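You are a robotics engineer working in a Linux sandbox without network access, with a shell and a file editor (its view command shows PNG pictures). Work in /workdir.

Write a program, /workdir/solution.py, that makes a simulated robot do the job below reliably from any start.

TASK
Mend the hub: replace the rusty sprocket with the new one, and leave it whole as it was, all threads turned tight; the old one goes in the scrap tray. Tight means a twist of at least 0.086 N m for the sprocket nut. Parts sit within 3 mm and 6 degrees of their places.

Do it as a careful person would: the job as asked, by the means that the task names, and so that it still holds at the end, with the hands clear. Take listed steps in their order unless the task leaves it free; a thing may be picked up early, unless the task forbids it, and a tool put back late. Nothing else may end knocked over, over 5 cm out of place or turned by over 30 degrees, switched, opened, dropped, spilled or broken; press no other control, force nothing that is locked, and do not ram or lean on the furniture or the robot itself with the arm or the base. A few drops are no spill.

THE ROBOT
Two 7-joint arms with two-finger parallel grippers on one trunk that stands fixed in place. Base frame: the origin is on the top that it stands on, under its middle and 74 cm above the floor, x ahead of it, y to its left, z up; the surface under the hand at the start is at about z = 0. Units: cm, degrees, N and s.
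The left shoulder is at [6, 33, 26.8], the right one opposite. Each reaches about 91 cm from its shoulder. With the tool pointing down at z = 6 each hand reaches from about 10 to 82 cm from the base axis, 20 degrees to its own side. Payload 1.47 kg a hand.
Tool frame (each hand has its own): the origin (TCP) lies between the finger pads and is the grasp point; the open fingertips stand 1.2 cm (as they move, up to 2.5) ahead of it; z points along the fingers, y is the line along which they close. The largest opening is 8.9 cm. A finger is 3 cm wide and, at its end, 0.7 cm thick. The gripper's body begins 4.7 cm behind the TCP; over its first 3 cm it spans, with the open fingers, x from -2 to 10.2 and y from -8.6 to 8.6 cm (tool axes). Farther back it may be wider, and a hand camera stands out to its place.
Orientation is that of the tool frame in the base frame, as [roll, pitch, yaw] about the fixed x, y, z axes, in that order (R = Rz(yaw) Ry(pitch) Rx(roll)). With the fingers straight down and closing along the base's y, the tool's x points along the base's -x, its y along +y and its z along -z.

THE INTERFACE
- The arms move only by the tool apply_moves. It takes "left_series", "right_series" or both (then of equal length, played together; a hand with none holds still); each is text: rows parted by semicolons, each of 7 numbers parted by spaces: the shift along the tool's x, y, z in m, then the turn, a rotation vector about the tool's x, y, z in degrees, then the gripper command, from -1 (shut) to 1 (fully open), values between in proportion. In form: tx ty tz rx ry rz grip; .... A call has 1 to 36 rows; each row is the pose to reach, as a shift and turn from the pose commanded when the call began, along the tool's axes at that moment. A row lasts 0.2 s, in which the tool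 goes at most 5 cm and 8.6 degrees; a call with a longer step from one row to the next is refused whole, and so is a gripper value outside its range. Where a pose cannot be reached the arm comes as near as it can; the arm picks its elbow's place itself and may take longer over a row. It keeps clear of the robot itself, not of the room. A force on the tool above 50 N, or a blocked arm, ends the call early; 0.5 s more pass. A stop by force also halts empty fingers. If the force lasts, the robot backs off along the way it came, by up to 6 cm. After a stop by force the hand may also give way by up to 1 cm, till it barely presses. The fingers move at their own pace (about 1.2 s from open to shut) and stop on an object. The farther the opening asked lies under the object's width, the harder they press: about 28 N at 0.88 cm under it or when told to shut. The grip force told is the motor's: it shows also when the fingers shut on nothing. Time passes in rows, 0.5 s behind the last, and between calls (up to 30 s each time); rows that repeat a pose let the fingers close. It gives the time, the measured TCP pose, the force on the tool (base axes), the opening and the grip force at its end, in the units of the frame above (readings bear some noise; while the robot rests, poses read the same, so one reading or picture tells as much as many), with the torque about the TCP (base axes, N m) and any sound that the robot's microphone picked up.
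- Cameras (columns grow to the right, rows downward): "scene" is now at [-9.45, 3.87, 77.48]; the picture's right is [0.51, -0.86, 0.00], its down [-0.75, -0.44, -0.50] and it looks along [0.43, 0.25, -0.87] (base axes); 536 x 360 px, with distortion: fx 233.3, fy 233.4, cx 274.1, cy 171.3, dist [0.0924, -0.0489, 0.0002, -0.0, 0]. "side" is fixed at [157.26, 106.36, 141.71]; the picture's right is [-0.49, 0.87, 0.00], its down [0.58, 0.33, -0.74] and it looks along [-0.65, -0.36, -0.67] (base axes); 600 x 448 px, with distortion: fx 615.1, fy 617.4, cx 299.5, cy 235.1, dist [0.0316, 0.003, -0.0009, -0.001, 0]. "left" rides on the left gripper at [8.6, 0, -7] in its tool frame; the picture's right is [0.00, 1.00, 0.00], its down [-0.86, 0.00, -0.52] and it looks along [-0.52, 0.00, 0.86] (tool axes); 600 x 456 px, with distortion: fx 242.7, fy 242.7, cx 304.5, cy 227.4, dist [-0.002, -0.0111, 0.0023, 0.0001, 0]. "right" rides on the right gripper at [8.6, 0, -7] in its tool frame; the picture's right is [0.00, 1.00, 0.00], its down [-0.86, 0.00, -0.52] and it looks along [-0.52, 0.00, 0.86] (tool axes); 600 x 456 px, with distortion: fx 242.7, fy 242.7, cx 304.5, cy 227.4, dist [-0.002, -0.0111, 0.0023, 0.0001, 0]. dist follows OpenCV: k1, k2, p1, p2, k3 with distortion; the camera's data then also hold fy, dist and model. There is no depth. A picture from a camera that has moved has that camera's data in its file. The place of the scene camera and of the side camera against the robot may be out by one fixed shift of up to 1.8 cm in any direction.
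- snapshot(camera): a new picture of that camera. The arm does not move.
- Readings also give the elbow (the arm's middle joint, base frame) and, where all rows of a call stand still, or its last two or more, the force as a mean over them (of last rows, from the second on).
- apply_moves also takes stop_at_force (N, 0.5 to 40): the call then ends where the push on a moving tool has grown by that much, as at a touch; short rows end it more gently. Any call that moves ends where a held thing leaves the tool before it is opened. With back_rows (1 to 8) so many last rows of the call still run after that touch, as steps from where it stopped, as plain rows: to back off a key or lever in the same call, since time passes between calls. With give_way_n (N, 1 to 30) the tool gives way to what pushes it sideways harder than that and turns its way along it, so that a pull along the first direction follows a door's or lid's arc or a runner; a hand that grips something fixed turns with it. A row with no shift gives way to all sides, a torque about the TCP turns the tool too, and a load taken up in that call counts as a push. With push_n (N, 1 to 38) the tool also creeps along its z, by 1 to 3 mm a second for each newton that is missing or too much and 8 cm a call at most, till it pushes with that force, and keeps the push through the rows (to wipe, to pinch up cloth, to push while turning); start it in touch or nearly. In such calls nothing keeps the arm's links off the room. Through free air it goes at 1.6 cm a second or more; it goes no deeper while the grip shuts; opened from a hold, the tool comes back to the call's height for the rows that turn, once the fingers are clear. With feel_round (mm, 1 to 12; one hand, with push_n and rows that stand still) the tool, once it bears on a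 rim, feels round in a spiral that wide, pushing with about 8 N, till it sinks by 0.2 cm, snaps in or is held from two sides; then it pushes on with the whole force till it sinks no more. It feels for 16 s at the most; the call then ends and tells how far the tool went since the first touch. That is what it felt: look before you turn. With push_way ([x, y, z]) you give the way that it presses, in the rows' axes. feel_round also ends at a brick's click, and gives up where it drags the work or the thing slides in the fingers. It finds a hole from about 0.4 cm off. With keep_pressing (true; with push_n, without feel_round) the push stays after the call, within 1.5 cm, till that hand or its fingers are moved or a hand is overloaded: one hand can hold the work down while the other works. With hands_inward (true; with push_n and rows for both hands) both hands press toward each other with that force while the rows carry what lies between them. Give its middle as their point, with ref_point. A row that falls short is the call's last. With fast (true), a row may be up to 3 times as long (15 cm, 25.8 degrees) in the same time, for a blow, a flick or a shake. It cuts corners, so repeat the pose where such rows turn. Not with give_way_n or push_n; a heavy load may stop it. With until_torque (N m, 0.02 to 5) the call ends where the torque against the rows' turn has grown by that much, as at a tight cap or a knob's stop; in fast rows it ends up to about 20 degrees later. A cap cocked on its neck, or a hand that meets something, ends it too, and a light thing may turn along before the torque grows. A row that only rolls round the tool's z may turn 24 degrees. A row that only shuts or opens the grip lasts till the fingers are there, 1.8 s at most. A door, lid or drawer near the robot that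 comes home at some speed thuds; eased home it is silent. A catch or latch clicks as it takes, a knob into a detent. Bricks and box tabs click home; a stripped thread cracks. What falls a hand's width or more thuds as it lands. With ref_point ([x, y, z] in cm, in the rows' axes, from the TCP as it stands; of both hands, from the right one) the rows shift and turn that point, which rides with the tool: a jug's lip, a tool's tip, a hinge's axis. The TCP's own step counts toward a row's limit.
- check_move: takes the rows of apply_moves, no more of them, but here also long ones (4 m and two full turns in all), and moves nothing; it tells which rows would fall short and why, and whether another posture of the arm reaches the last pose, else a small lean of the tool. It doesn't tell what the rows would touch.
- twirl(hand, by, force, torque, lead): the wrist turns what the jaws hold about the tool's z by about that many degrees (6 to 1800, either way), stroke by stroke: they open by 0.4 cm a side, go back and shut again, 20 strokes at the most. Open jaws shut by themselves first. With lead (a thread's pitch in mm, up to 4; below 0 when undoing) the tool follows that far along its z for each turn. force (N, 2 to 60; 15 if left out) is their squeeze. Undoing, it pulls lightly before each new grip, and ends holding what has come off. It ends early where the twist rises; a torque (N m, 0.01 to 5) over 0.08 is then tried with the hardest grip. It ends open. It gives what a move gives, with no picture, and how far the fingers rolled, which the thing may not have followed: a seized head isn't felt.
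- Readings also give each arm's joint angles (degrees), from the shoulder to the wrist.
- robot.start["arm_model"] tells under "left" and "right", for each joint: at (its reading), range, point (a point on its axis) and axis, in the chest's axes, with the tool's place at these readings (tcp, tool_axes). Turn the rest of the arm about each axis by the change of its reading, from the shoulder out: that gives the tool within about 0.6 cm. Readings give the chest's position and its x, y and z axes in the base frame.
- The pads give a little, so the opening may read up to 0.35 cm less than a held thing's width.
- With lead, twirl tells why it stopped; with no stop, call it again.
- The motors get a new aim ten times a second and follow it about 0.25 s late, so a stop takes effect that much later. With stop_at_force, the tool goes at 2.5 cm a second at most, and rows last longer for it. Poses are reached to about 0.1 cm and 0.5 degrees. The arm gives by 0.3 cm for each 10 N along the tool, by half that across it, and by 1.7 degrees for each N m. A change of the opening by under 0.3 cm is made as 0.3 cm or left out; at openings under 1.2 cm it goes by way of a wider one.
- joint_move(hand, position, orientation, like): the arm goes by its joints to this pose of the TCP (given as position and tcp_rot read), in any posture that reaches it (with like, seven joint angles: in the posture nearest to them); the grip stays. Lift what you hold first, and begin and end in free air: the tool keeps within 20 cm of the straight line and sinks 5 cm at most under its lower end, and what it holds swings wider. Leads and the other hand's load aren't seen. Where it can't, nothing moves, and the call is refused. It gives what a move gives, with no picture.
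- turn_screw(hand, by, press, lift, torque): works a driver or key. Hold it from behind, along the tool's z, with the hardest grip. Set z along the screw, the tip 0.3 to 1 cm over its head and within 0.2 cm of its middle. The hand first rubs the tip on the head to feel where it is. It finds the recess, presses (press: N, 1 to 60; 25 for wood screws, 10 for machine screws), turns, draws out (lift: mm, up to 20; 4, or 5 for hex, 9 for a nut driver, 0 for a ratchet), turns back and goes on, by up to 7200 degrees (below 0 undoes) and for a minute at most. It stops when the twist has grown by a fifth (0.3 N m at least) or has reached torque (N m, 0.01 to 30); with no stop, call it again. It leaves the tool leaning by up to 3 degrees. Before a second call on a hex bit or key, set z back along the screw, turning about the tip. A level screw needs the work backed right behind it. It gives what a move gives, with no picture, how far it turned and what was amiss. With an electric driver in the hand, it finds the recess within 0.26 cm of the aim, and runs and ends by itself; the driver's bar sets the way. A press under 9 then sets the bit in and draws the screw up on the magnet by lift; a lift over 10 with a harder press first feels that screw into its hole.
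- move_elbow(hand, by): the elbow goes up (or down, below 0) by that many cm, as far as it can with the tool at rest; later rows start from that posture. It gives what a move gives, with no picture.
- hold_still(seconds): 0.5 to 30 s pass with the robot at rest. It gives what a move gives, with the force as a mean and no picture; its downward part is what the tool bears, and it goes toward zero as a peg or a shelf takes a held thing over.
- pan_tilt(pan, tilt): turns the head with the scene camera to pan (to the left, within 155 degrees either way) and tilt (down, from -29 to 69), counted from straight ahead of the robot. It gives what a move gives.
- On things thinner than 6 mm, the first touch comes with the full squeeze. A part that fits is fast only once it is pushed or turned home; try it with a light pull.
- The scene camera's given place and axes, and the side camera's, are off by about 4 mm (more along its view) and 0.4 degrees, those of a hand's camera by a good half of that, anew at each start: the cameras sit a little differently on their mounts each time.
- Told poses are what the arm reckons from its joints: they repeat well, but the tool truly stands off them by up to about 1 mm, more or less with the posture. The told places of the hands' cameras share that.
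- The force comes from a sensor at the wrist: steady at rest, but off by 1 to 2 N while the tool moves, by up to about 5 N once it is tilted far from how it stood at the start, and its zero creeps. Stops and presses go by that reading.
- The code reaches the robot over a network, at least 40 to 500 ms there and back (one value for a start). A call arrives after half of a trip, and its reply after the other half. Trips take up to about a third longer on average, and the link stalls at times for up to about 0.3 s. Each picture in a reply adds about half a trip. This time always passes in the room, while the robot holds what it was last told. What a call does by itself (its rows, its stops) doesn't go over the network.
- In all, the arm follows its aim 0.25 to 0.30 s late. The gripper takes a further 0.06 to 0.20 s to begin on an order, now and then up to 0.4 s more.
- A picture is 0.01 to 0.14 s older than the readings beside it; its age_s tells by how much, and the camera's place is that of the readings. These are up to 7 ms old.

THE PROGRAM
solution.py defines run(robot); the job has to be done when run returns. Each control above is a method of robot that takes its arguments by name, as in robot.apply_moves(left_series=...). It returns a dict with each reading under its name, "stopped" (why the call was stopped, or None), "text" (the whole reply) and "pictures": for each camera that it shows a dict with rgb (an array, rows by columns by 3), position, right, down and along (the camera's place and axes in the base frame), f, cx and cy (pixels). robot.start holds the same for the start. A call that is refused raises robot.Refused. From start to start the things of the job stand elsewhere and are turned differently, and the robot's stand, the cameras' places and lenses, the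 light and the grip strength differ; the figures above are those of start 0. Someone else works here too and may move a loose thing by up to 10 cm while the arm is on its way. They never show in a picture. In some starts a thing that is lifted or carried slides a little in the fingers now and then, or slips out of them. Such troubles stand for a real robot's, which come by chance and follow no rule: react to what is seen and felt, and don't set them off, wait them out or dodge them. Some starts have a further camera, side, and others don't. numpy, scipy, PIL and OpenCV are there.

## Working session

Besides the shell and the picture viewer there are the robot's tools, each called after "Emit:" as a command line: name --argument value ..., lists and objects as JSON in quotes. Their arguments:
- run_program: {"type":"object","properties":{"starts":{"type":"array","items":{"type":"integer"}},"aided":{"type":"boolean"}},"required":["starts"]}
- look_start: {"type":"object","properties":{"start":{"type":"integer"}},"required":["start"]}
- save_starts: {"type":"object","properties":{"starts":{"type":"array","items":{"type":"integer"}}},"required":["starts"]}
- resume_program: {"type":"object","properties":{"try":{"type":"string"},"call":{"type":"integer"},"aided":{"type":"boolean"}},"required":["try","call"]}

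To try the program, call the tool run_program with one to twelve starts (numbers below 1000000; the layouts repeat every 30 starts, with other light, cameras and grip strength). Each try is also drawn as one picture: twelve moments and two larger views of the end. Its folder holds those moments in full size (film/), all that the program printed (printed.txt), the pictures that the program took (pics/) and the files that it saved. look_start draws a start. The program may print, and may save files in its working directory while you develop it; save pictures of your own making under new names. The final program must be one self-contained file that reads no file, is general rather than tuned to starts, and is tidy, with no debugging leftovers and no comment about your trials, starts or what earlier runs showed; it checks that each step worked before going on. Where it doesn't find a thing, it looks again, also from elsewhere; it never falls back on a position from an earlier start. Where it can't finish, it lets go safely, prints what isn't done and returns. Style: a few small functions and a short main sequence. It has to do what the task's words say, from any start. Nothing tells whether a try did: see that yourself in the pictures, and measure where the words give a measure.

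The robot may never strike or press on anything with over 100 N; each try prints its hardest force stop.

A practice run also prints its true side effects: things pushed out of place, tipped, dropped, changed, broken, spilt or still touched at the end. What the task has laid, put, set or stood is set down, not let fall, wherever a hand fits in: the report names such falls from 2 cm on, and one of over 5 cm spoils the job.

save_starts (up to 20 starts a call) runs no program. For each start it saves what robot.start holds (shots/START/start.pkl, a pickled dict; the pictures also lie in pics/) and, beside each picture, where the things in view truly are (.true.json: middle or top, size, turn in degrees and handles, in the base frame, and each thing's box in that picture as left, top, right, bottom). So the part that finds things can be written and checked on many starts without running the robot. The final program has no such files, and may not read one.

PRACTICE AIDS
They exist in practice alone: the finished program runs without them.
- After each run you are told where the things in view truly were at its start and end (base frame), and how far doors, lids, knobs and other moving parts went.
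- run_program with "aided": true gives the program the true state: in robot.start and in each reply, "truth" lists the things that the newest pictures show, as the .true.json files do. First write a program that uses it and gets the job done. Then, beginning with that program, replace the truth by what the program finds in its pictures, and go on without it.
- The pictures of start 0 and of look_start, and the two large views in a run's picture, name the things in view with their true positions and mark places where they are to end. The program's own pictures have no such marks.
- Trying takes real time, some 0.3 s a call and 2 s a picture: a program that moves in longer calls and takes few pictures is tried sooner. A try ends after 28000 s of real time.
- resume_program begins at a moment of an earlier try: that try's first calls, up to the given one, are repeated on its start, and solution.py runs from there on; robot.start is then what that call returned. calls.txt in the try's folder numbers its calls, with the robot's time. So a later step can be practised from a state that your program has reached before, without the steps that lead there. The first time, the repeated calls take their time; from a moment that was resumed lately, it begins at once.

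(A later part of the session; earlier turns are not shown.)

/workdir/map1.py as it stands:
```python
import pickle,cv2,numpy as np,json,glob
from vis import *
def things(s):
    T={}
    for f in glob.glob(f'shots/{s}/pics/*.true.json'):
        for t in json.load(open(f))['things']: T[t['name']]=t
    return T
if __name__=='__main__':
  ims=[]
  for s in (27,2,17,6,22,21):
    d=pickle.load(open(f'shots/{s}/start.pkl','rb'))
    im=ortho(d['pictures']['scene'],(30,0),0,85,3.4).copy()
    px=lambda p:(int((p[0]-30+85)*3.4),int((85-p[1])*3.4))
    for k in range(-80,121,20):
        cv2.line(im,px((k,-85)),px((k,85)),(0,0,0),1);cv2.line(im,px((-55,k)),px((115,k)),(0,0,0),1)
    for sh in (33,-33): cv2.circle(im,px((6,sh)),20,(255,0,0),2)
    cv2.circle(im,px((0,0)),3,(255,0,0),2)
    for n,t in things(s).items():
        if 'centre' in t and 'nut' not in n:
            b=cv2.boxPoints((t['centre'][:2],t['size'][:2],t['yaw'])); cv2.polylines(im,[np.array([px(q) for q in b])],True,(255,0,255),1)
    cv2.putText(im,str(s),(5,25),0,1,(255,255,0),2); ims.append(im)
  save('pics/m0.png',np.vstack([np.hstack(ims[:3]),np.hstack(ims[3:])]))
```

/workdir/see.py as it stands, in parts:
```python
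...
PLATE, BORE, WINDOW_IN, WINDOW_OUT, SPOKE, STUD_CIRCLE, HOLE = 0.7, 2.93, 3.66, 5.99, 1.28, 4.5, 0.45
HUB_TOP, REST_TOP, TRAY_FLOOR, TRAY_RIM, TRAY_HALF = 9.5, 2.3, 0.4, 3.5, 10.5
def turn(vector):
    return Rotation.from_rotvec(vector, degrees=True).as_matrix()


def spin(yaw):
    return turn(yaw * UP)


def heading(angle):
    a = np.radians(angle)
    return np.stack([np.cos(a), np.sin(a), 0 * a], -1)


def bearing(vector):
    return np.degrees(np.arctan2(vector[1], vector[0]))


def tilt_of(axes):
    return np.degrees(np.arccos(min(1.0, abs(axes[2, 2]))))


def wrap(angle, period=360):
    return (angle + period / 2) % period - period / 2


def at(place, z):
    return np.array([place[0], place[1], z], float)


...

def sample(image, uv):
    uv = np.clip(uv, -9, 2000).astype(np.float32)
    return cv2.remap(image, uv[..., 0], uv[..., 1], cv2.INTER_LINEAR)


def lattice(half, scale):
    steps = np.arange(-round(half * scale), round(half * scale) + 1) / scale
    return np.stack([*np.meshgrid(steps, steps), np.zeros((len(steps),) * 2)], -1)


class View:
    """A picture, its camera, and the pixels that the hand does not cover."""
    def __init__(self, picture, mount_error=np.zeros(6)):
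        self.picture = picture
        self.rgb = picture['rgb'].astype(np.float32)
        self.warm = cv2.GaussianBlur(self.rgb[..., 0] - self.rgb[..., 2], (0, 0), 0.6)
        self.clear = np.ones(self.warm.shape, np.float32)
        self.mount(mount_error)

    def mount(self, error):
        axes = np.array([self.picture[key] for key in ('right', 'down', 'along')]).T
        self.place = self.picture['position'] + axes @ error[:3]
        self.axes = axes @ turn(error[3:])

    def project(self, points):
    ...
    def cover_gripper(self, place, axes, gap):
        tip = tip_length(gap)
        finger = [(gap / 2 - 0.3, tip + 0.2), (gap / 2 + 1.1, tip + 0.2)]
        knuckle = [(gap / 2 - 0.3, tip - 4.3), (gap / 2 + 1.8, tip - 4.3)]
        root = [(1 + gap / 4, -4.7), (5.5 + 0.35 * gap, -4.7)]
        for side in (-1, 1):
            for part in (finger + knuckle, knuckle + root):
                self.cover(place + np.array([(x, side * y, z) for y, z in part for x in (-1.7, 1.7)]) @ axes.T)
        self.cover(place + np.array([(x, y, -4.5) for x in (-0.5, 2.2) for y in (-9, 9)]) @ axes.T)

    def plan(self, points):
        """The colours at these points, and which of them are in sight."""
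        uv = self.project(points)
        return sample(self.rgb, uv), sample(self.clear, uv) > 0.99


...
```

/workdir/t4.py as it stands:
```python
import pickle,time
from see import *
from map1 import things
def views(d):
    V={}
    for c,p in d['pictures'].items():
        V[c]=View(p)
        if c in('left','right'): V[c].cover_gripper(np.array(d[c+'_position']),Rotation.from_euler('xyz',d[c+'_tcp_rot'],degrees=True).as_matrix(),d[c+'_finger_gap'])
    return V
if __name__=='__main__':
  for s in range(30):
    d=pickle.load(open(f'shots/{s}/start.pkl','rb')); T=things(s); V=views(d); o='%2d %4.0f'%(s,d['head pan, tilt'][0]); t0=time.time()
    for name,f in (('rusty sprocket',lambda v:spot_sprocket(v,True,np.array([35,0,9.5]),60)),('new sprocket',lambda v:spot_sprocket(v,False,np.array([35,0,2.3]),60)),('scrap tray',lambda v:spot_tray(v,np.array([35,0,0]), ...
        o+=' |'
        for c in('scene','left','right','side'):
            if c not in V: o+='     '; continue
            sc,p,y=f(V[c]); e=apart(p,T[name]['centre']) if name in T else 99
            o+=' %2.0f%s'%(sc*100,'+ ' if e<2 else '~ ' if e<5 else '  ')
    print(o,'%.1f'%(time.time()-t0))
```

View /workdir/pics/m0.png

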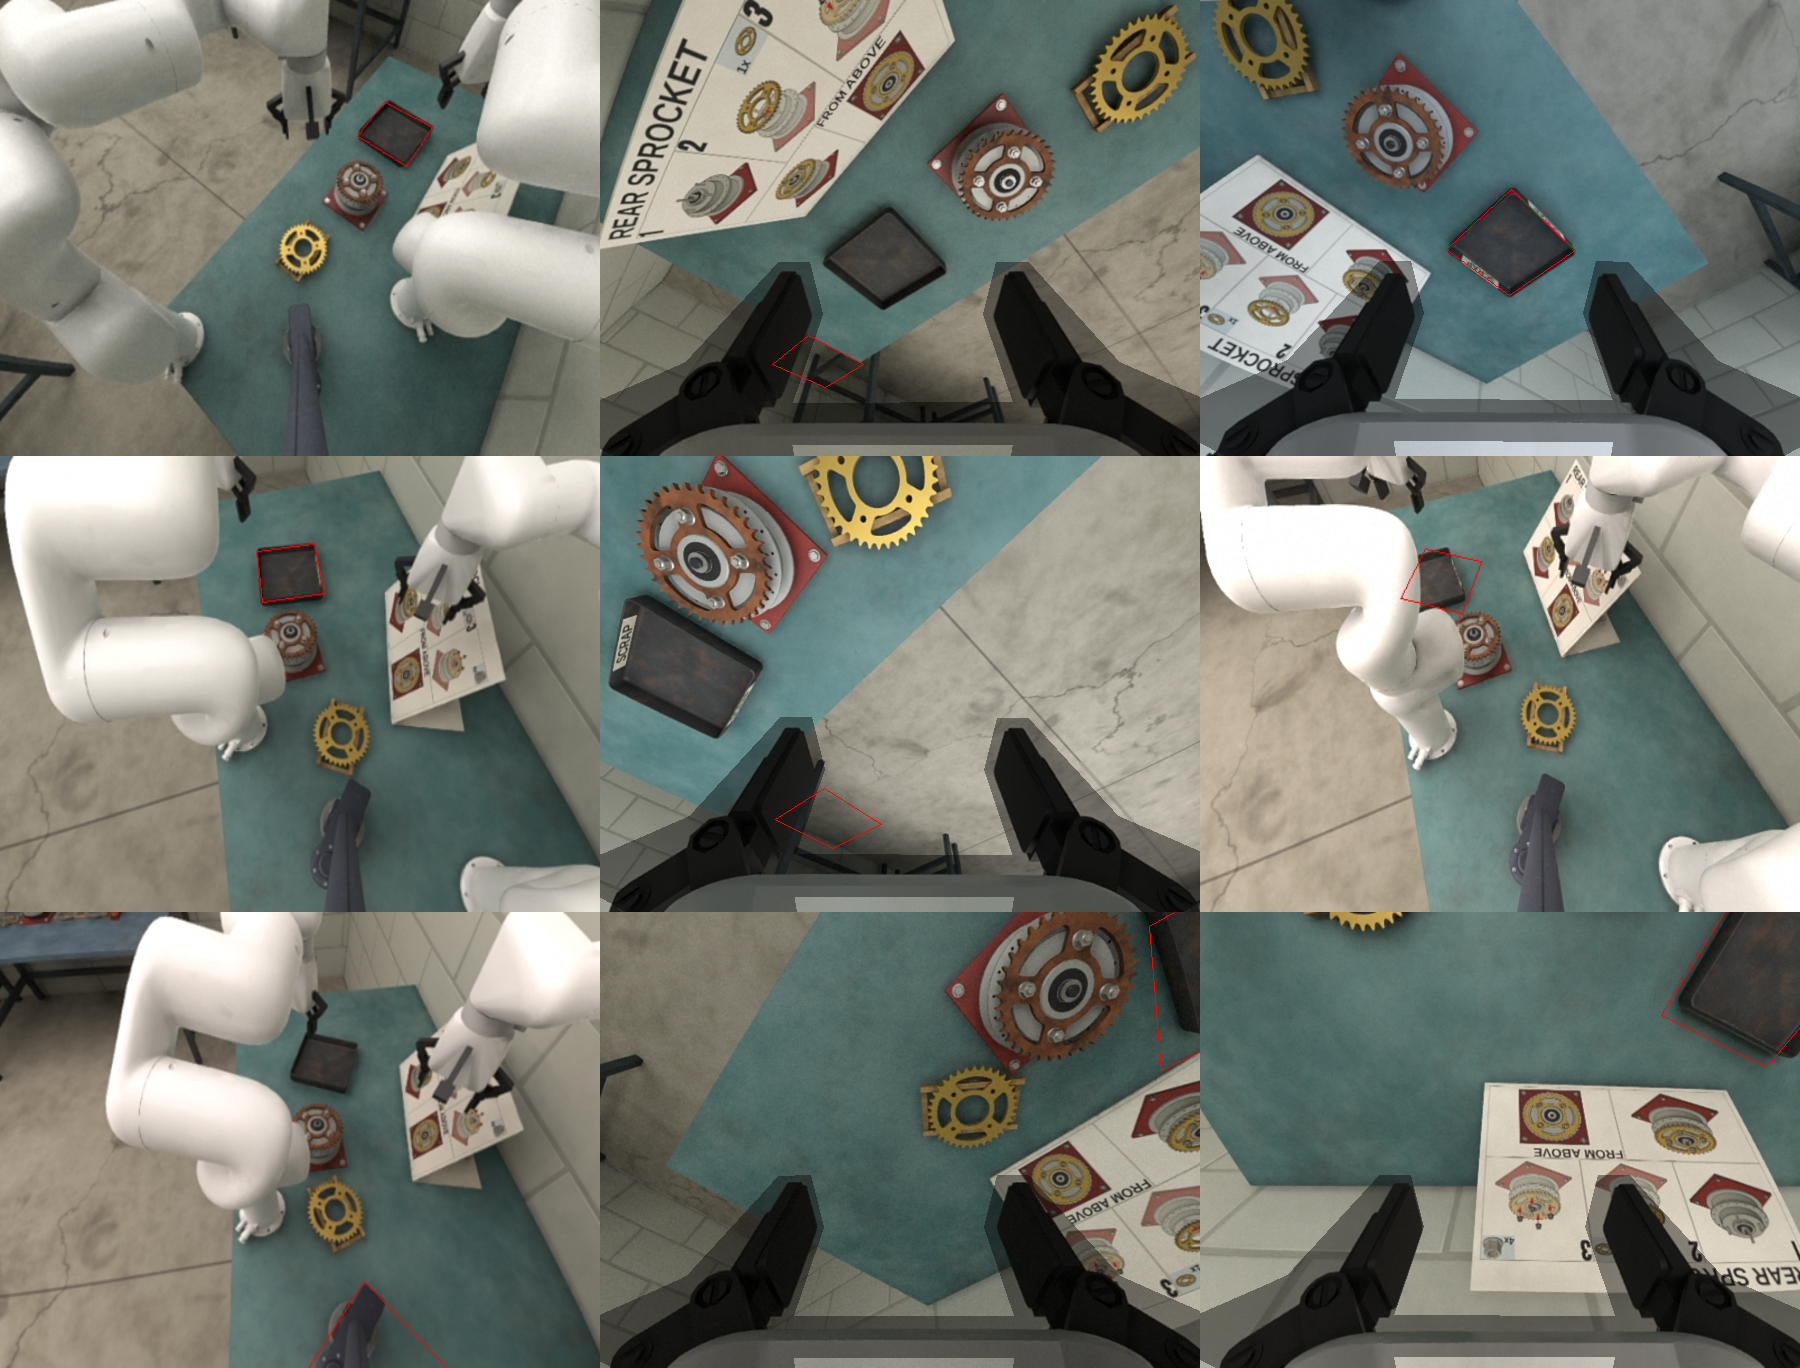

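```bash
cd /workdir; python - <<'E'
s=open('see.py').read()
s=s[:s.index('    def plan(self, points):')]
s=s.replace("for x in (-0.5, 2.2) for y in (-9, 9)]","for x in (-1.5, 6) for y in (-9, 9)]")
s=s.replace("""        self.rgb = picture['rgb'].astype(np.float32)
        self.warm = cv2.GaussianBlur(self.rgb[..., 0] - self.rgb[..., 2], (0, 0), 0.6)
        self.clear = np.ones(self.warm.shape, np.float32)
""","""        self.rgb = cv2.GaussianBlur(picture['rgb'].astype(np.float32), (0, 0), 0.5)
        red, green, blue = np.moveaxis(self.rgb, -1, 0)
        self.light, self.warm = red + green + blue + 20, red - blue
        tint = (green - red) / self.light
        teal = tint > 0.4 * np.percentile(tint, 92)
        self.bench = ramp(tint / np.median(tint[teal]), 0.35, 0.65)
        self.dark = ramp(self.light / np.median(self.light[teal]), 1.1, 0.9) * ramp(self.warm / self.light, 0.17, 0.12)
        self.clear = np.ones_like(red)
""")
s=s.replace("def sample(","""def ramp(value, low, high):
    return np.clip((value - low) / (high - low), 0, 1)


def sample(""")
s+='''    def metal(self, rusty):
        """How well each pixel's colour fits the rusty sprocket, or else the gold one."""
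        redness = (self.rgb[..., 0] - self.rgb[..., 1]) / np.maximum(self.warm, 1)
        hue = ramp(abs(redness - 0.68), 0.3, 0.2) if rusty else ramp(redness, 0.45, 0.35)
        return hue * ramp(self.warm / self.light, 0.05, 0.2)

    def contrast(self, image, points, patterns, support, least_seen=0.6):
        """At each point, the image's mean on the best fitting pattern less its mean beside it, and that pattern."""
        def total(values, kernel):
            return cv2.filter2D(values, -1, kernel.astype(np.float32), borderType=cv2.BORDER_CONSTANT)

        def mean(kernel):
            count = total(seen, kernel)
            return np.where(count > least_seen * kernel.sum(), total(values, kernel) / (count + 1e-3), np.nan)

        uv = self.project(points)
        seen = (sample(self.clear, uv) > 0.99).astype(np.float32)
        values = sample(image, uv) * seen
        scores = np.nan_to_num([mean(pattern * support) - mean((1 - pattern) * support) for pattern in patterns])
        return scores.max(0), scores.argmax(0)


def peak(points, yaws, score, which):
    best = np.unravel_index(np.argmax(score), score.shape)
    return score[best], points[best], yaws[which[best]]


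def sprocket_pattern(points):
    r = np.linalg.norm(points, axis=-1)
    from_spoke = abs(abs(points[..., 0]) - abs(points[..., 1])) / np.sqrt(2)
    window = np.minimum(np.minimum(r - WINDOW_IN, WINDOW_OUT - r), from_spoke - SPOKE)
    return ramp(np.minimum(np.minimum(r - BORE, 7.2 - r), -window), -0.15, 0.15)


def spot_sprocket(view, rusty, near, half):
    """The likeliest sprocket of this kind with its top as high as `near`: score, place and yaw."""
    points, local, yaws = near + lattice(half + 8, 3), lattice(8, 3), np.arange(0, 90, 6)
    patterns = [sprocket_pattern(local @ spin(yaw)) for yaw in yaws]
    return peak(points, yaws, *view.contrast(view.metal(rusty), points, patterns, np.linalg.norm(local, axis=-1) < 8))


def spot_tray(view, near, half, least_seen=0.7):
    """The likeliest dark square of the tray's size with bench around it: score, place and yaw."""
    points, local, yaws = at(near, 2.5) + lattice(half + 14, 2), lattice(17, 2), np.arange(0, 90, 5)
    squares = [ramp(abs(local @ spin(yaw)).max(-1), TRAY_HALF + 0.5, TRAY_HALF) for yaw in yaws]
    image = (view.dark * (1 - view.bench) - view.bench) / 2
    return peak(points, yaws, *view.contrast(image, points, squares, np.linalg.norm(local, axis=-1) < 16, least_seen))


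def spot_nut_face(view, near, half):
    """An upright nut's light hexagon round its dark hole, as high as `near`: score, place and a flat's bearing."""
    points, local, yaws = near + lattice(half + 0.8, 40), lattice(0.8, 40), np.arange(0, 60, 6)
    r = np.linalg.norm(local, axis=-1)
    faces = [ramp(np.minimum(r - 0.4, 0.6 - (local @ heading(yaw + np.arange(0, 360, 60)).T).max(-1)), -0.03, 0.03)
             for yaw in yaws]
    return peak(points, yaws, *view.contrast(np.log(view.rgb.min(-1) + 10), points, faces, r < 0.72))


def spot_specks(view, near, half):
    """Nut-sized things that lie on the bare bench."""
    points, r = at(near, 0.5) + lattice(half + 2, 5), np.linalg.norm(lattice(2.2, 5), axis=-1)
    score = view.contrast(1 - view.bench, points, [1.0 * (r < 0.9)], (r < 0.9) | (abs(r - 1.8) < 0.4), 0.8)[0]
    around = sample(view.bench, view.project(points))
    around = cv2.filter2D(around, -1, np.float32(abs(r - 1.8) < 0.4) / np.sum(abs(r - 1.8) < 0.4))
    best = (score == cv2.dilate(score, np.ones((13, 13)))) & (score > 0.2) & (around > 0.7)
    return list(zip(points[best], score[best], around[best]))


def sprocket_edges():
    """Points on the top edges of the bore and the windows, and their normals out of the metal."""
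    parts = [(BORE * heading(np.arange(0, 360, 6)), -heading(np.arange(0, 360, 6)))]
    for middle in range(0, 360, 90):
        inner, outer = heading(middle + np.linspace(-16, 16, 9)), heading(middle + np.linspace(-24, 24, 17))
        parts += [(WINDOW_IN * inner, inner), (WINDOW_OUT * outer, -outer)]
        for side in (-45, 45):
            normal = np.tile(heading(middle - side), (8, 1))
            parts.append((np.outer(np.linspace(3.9, 5.1, 8), heading(middle + side)) + SPOKE * normal, normal))
    return [np.vstack(column) for column in zip(*parts)]


def find_edges(view, points, normals, up, reach):
    """Where the warm colour falls off near each edge point: pixel, direction across the edge, and whether found."""
    uv = view.project(points)
    across = (view.project(points + 0.01 * np.cross(up, normals)) - uv)[:, ::-1] * [1, -1]
    across /= -np.linalg.norm(across, axis=1, keepdims=True)
    steps = np.arange(-reach, reach + 0.1, 0.25)
    line, lag = uv[:, None] + steps[:, None] * across[:, None], 0.7 * across[:, None]
    drop = sample(view.warm, line - lag) - sample(view.warm, line + lag)
    best = np.argmax(drop * np.exp(-0.5 * (steps / reach) ** 2), 1)[:, None]
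    height = np.take_along_axis(drop, best, 1)
    weight = np.maximum(drop - 0.7 * height, 0) * (abs(steps - steps[best]) < 1.6)
    found = (height[:, 0] > 5) & (sample(view.clear, uv[None])[0] > 0.99)
    return uv + (weight @ steps / (weight.sum(1) + 1e-9))[:, None] * across, across, found


def fit_sprocket(views, place, axes, level=False, calibrate=False):
    """Fits the sprocket's top face to the views: share of its edges matched, place, axes and the camera's mount error."""
    points, normals = sprocket_edges()
    spread = np.array([1, 1, 0.02 if level else 1, *[0.1 if level else 8] * 2, 8, 0.5] + calibrate * ([0.4] * 3 + [0.5] * 3))

    def pose(x):
        for view in views * calibrate:
            view.mount(x[7:])
        return place + x[:3], turn(x[3:6]) @ axes

    def misses(x):
        centre, frame = pose(x)
        return np.hstack([((view.project(centre + points @ frame.T) - uv) * across).sum(1)[found] - x[6]
                          for view, (uv, across, found) in zip(views, edges)])

    def cost(x, scale):
        miss = misses(x) / scale
        return np.hstack([scale * np.sign(miss) * np.sqrt(np.log1p(miss ** 2)), x / spread])

    x = np.zeros(len(spread))
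    for reach in (9, 6, 4, 3, 2.5, 2.5):
        centre, frame = pose(x)
        edges = [find_edges(view, centre + points @ frame.T, normals @ frame.T, frame[:, 2], reach) for view in views]
        x = least_squares(cost, x, x_scale=np.minimum(spread, 1), args=(reach / 6,), ftol=1e-4, max_nfev=15).x
    return np.sum(abs(misses(x)) < 0.7) / len(points) / len(views), *pose(x), x[7:]
'''
open('see.py','w').write(s)
E
sed -i "s/e=apart(p,T\[name\]\['centre'\]) if name in T else 99/t=T.get(name) or T['scrap']; e=apart(p,t.get('centre') or t['top'])/" t4.py; python t4.py
cat > t6.py <<'E'
import pickle,time
from see import *
np.set_printoptions(precision=2,suppress=True,linewidth=200)
def V(p,e=np.zeros(6)):
    v=View(p,e); v.cover_gripper(p['tcp'],p['R'],p.get('gap',2.2)); return v
for s in (2,5,22,27):
    P=pickle.load(open(f'runs/010_start{s}/ex.pkl','rb'))
    t=P[2]['T']['rusty sprocket']; H=np.array([*t['centre'][:2],9.5])
    Vs=[V(p) for p in P if p.get('name')=='cal']
    sc,p,y=spot_sprocket(Vs[0],True,H,5)
    q,p,R,e=fit_sprocket(Vs,p,spin(y),True,True)
    print(s,'hub %.2f'%sc,p-H,'%.2f'%wrap(bearing(R[:,0])-t['yaw'],90),'cam',e,'q %.2f'%q)
    for pic in P[10:]:
        t=pic['T']['new sprocket']; N=np.array([*t['centre'][:2],t['centre'][2]+.35]); v=V(pic,e)
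        sc,p,y=spot_sprocket(v,False,N,10)
        q,p2,R2,_=fit_sprocket([v],p,spin(y))
        print('   ',pic['name'],'%.2f'%sc,p2-N,'%.2f tilt %.2f'%(wrap(bearing(R2[:,0])-t['yaw'],90),tilt_of(R2)),'q %.2f'%q, pic['R'].T@(p2-pic['tcp']),'%.2f'%wrap(bearing((pic['R'].T@R2)[:,0]),90))
P=pickle.load(open('runs/008_start0/ex.pkl','rb'))
for p in P:
    v=View(p); n=p['tcp']-[0,0,1.8] if p['name']!='above' else np.array([40,18,1.])
    sc,q,y=spot_nut_face(v,n,1.5); print(p['name'],'%.2f'%sc,p['R'].T@(q-p['tcp']),y, spot_specks(V(p),p['tcp'],20) if p['name'] in('above','held') else '')
E
python t6.py
```

```text
 0   31 | 29+  60+  51+  39~  | 53+  16   50+  47~  | 77+  93+  78+  92~  4.3
 1   28 | 29+  56+  59+       | 58+  61+  56+       | 63+  94+  49        3.2
 2  -17 | 40+  22   60+  12+  | 44+  63+  60+  19~  | 88+  26   39   54   4.2
 3   20 | 38+  61+  19   44+  | 53+  29   12   45+  | 76+  87+  84+  70+  4.1
 4  -19 | 34+  60+  60+       | 35+  59+  65+       | 82+  86+  41        3.2
 5    8 | 47+  12   11        | 58+  21   37+       | 65+  92+  82+       3.1
 6  -14 | 42+  60+  57+  54+  | 48+  15   14   38~  | 78+  77+  63   79+  4.2
 7  -28 | 34+  59+  61+       | 46+  19   65+       | 89+  43   66~       3.3
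 8   25 | 41+  60+  61+  59+  | 59+  17   62+  43+  | 49+  94+  50   92+  4.3
 9   33 | 45+  60+  19        | 58+  16   18        | 76+  93+  18        3.2
10   38 | 27+  58+  56+  54~  | 54+  21   14   48~  | 69+  92+  51   93~  4.3
11   27 | 52+  64+  59+  31+  | 56+  19   18   17+  | 66+  92+  77+  64+  4.4
12   -7 | 42+  57+  61+       | 37+  68+  58+       | 90~  49   84+       3.3
13   38 | 43+  57+  61+       | 55+  18   13        | 86+  93+  84+       3.3
14   16 | 40+  58+  60+       | 52+  20   57+       | 88+  95+  80+       3.2
15   60 | 34+  59+  24   49+  | 54+  16   16   43+  | 51+  94+  36   85+  4.5
16   22 | 43+  57+  54+       | 48+  19   14        | 66+  94+  27        3.3
17   19 | 55+  19   19   46~  | 58+  14   16   44~  | 54+  94+  29   79~  4.2
18  -25 | 41+  12   55+       | 39+  11   67+       | 89+  25   45        3.1
19   28 | 25+  52+  53+  44+  | 60+  60+   9   51+  | 88+  93+  48~  92+  4.2
20  -23 | 38+  57+  60+  37+  | 48+  61+  66+  36+  | 87+  79~  38   61+  4.3
21  -18 | 47+  60+  59+       | 42+  72+  65+       | 82+  82+  95+       3.2
22    7 | 45+  50+  62+  46+  | 52+  55+  56+  45+  | 88+  58   93+  80+  4.4
23   18 | 45+  60+  62+       | 51+  23   31+       | 83+  88+  84+       3.3
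24  -14 | 47+  60+  56+  49+  | 43+  60+  12   40+  | 89+  47   44   93+  4.3
25   28 | 37+  55+  59+  33+  | 52+  61+  52+  22+  | 52+  89+  48   57+  4.2
26   37 | 43+  58+  58+  48~  | 56+  70+  37+  37~  | 71+  90+  72+  80+  4.4
27   33 | 36+  58+  58+       | 57+  13   22        | 44   93+  40        3.3
28   43 | 40+  59+  64+  22~  | 58+  66+  14   15   | 67+  92+  38   69~  4.4
29   30 | 48+  60+  24        | 56+  57+  16        | 85+  92+  29        3.4
2 hub 0.59 [-0.03  0.01 -0.  ] -0.20 cam [-0.1   0.11 -0.03  0.21  0.01  0.04] q 0.70
    new hi 0.64 [-0.03  0.03 -0.07] 0.12 tilt 0.29 q 1.00 [ 0.1  -0.04 15.63] -12.92
    new lo 0.34 [ 0.91  0.03 -0.33] 2.21 tilt 13.93 q 0.11 [0.93 0.09 3.96] -2.40
    held 0.20 [7.91 1.48 0.38] 10.57 tilt 6.26 q 0.05 [ 8.14 -0.79  0.67] -10.77
    held 0.16 [7.38 1.22 0.07] 7.52 tilt 3.16 q 0.05 [ 7.59 -0.59  0.97] -7.73
    held 0.18 [6.03 5.58 0.09] 0.92 tilt 7.51 q 0.06 [8.37 0.29 1.02] -1.01
    held 0.15 [ 8.24  0.6  -0.3 ] -4.39 tilt 5.42 q 0.05 [8.33 0.02 1.41] 4.18
    held 0.21 [7.99 1.18 0.15] 8.40 tilt 1.04 q 0.06 [ 8.15 -0.53  0.94] -8.60
5 hub 0.49 [ 0.   -0.03 -0.  ] 0.12 cam [ 0.09  0.21 -0.39  0.01  0.2   0.1 ] q 0.59
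    new hi 0.63 [-0.03 -0.06 -0.13] 0.61 tilt 0.92 q 1.00 [ 0.04 -0.09 15.72] -5.51
    new lo 0.27 [ 3.28 -9.12  0.7 ] -11.37 tilt 6.14 q 0.08 [9.71 0.76 2.87] 11.16
    held 0.18 [ 4.01 -7.57  0.34] 3.25 tilt 17.84 q 0.06 [ 8.62 -0.5   0.7 ] -4.48
    held 0.18 [ 2.14 -8.62  0.7 ] -19.41 tilt 14.95 q 0.06 [8.75 1.67 0.36] 18.20
    held 0.21 [-1.57 -8.72  0.02] -19.91 tilt 3.77 q 0.07 [8.8  1.58 1.1 ] 18.81
    held 0.19 [ 5.69 -6.9  -0.07] 18.53 tilt 9.25 q 0.07 [ 8.72 -2.22  1.17] -19.43
    held 0.16 [ 3.3  -7.65  0.04] -6.82 tilt 11.13 q 0.04 [8.3  0.19 1.08] 5.92
22 hub 0.57 [-0.01  0.04  0.  ] 0.55 cam [ 0.   -0.07  0.39  0.33 -0.14 -0.05] q 0.68
    new hi 0.65 [-0.01  0.16 -0.18] 0.77 tilt 1.52 q 0.93 [ 0.14 -0.16 15.79] -32.47
    new lo 0.61 [-0.02  0.12 -0.02] 0.72 tilt 0.40 q 0.69 [ 0.2  -0.19  3.65] -0.82
    held 0.16 [6.04 5.78 0.13] -7.42 tilt 10.24 q 0.05 [8.43 0.37 1.03] 7.32
    held 0.15 [4.87 6.25 0.19] 5.01 tilt 8.79 q 0.03 [ 7.94 -0.76  0.96] -5.09
    held 0.16 [2.8  2.79 0.38] 42.60 tilt 10.95 q 0.11 [ 4.08 -0.03  0.81] -42.69
    held 0.15 [5.43 6.7  0.83] 4.19 tilt 4.40 q 0.04 [ 8.63 -0.66  0.3 ] -4.39
    held 0.14 [5.   6.19 0.07] 4.07 tilt 3.87 q 0.05 [ 8.01 -0.61  1.13] -4.27
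27 hub 0.56 [ 0.07  0.07 -0.  ] -0.31 cam [-0.04  0.15 -0.19  0.16 -0.04  0.01] q 0.68
    new hi 0.62 [ 0.12  0.01 -0.05] 0.15 tilt 0.77 q 1.00 [ 0.07 -0.11 15.7 ] -23.05
    new lo 0.28 [ 0.62 -0.78 -0.2 ] 8.89 tilt 10.71 q 0.12 [ 1.07 -0.01  3.88] -8.79
    held 0.22 [ 4.78 -6.84  0.81] -7.08 tilt 5.47 q 0.05 [8.28 0.56 0.28] 6.08
    held 0.18 [ 7.56 -5.2  -0.08] 21.64 tilt 12.86 q 0.07 [ 8.84 -2.63  1.24] -22.64
    held 0.20 [ 7.32 -5.    1.2 ] 16.90 tilt 18.74 q 0.08 [ 8.74 -1.58 -0.11] -16.89
    held 0.17 [ 6.65 -5.59  0.04] 10.83 tilt 5.41 q 0.05 [ 8.47 -1.68  1.06] -11.82
    held 0.24 [ 5.29 -6.44 -0.63] 2.32 tilt 2.61 q 0.04 [ 8.29 -0.06  1.75] -3.22
above 0.65 [-0.32  0.32  4.96] 48 [(array([34.52, 18.15,  0.5 ]), np.float32(0.31570068), np.float32(0.9139187)), (array([40.32, 18.35,  0.5 ]), np.float32(0.47976187), np.float32(0.9348441))]
at 0.80 [-0.53  0.22  1.8 ] 42 
held 0.55 [-0.51  0.19  1.8 ] 48 [(array([34.59, 17.98,  0.5 ]), np.float32(0.43067804), np.float32(0.9599353))]
over 0.45 [-0.59  0.16  1.8 ] 48 
down 0.57 [-0.57  0.16  1.8 ] 42 
over 0.46 [-0.57  0.16  1.8 ] 42 
down 0.60 [-0.57  0.16  1.8 ] 42 
over 0.42 [-0.54  0.15  1.8 ] 42 
down 0.68 [-0.53  0.15  1.8 ] 48 
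over 0.43 [-0.49  0.18  1.8 ] 42 
down 0.68 [-0.48  0.14  1.8 ] 42 
over 0.43 [-0.56  0.14  1.8 ] 42 
down 0.60 [-0.56  0.14  1.8 ] 42 
```

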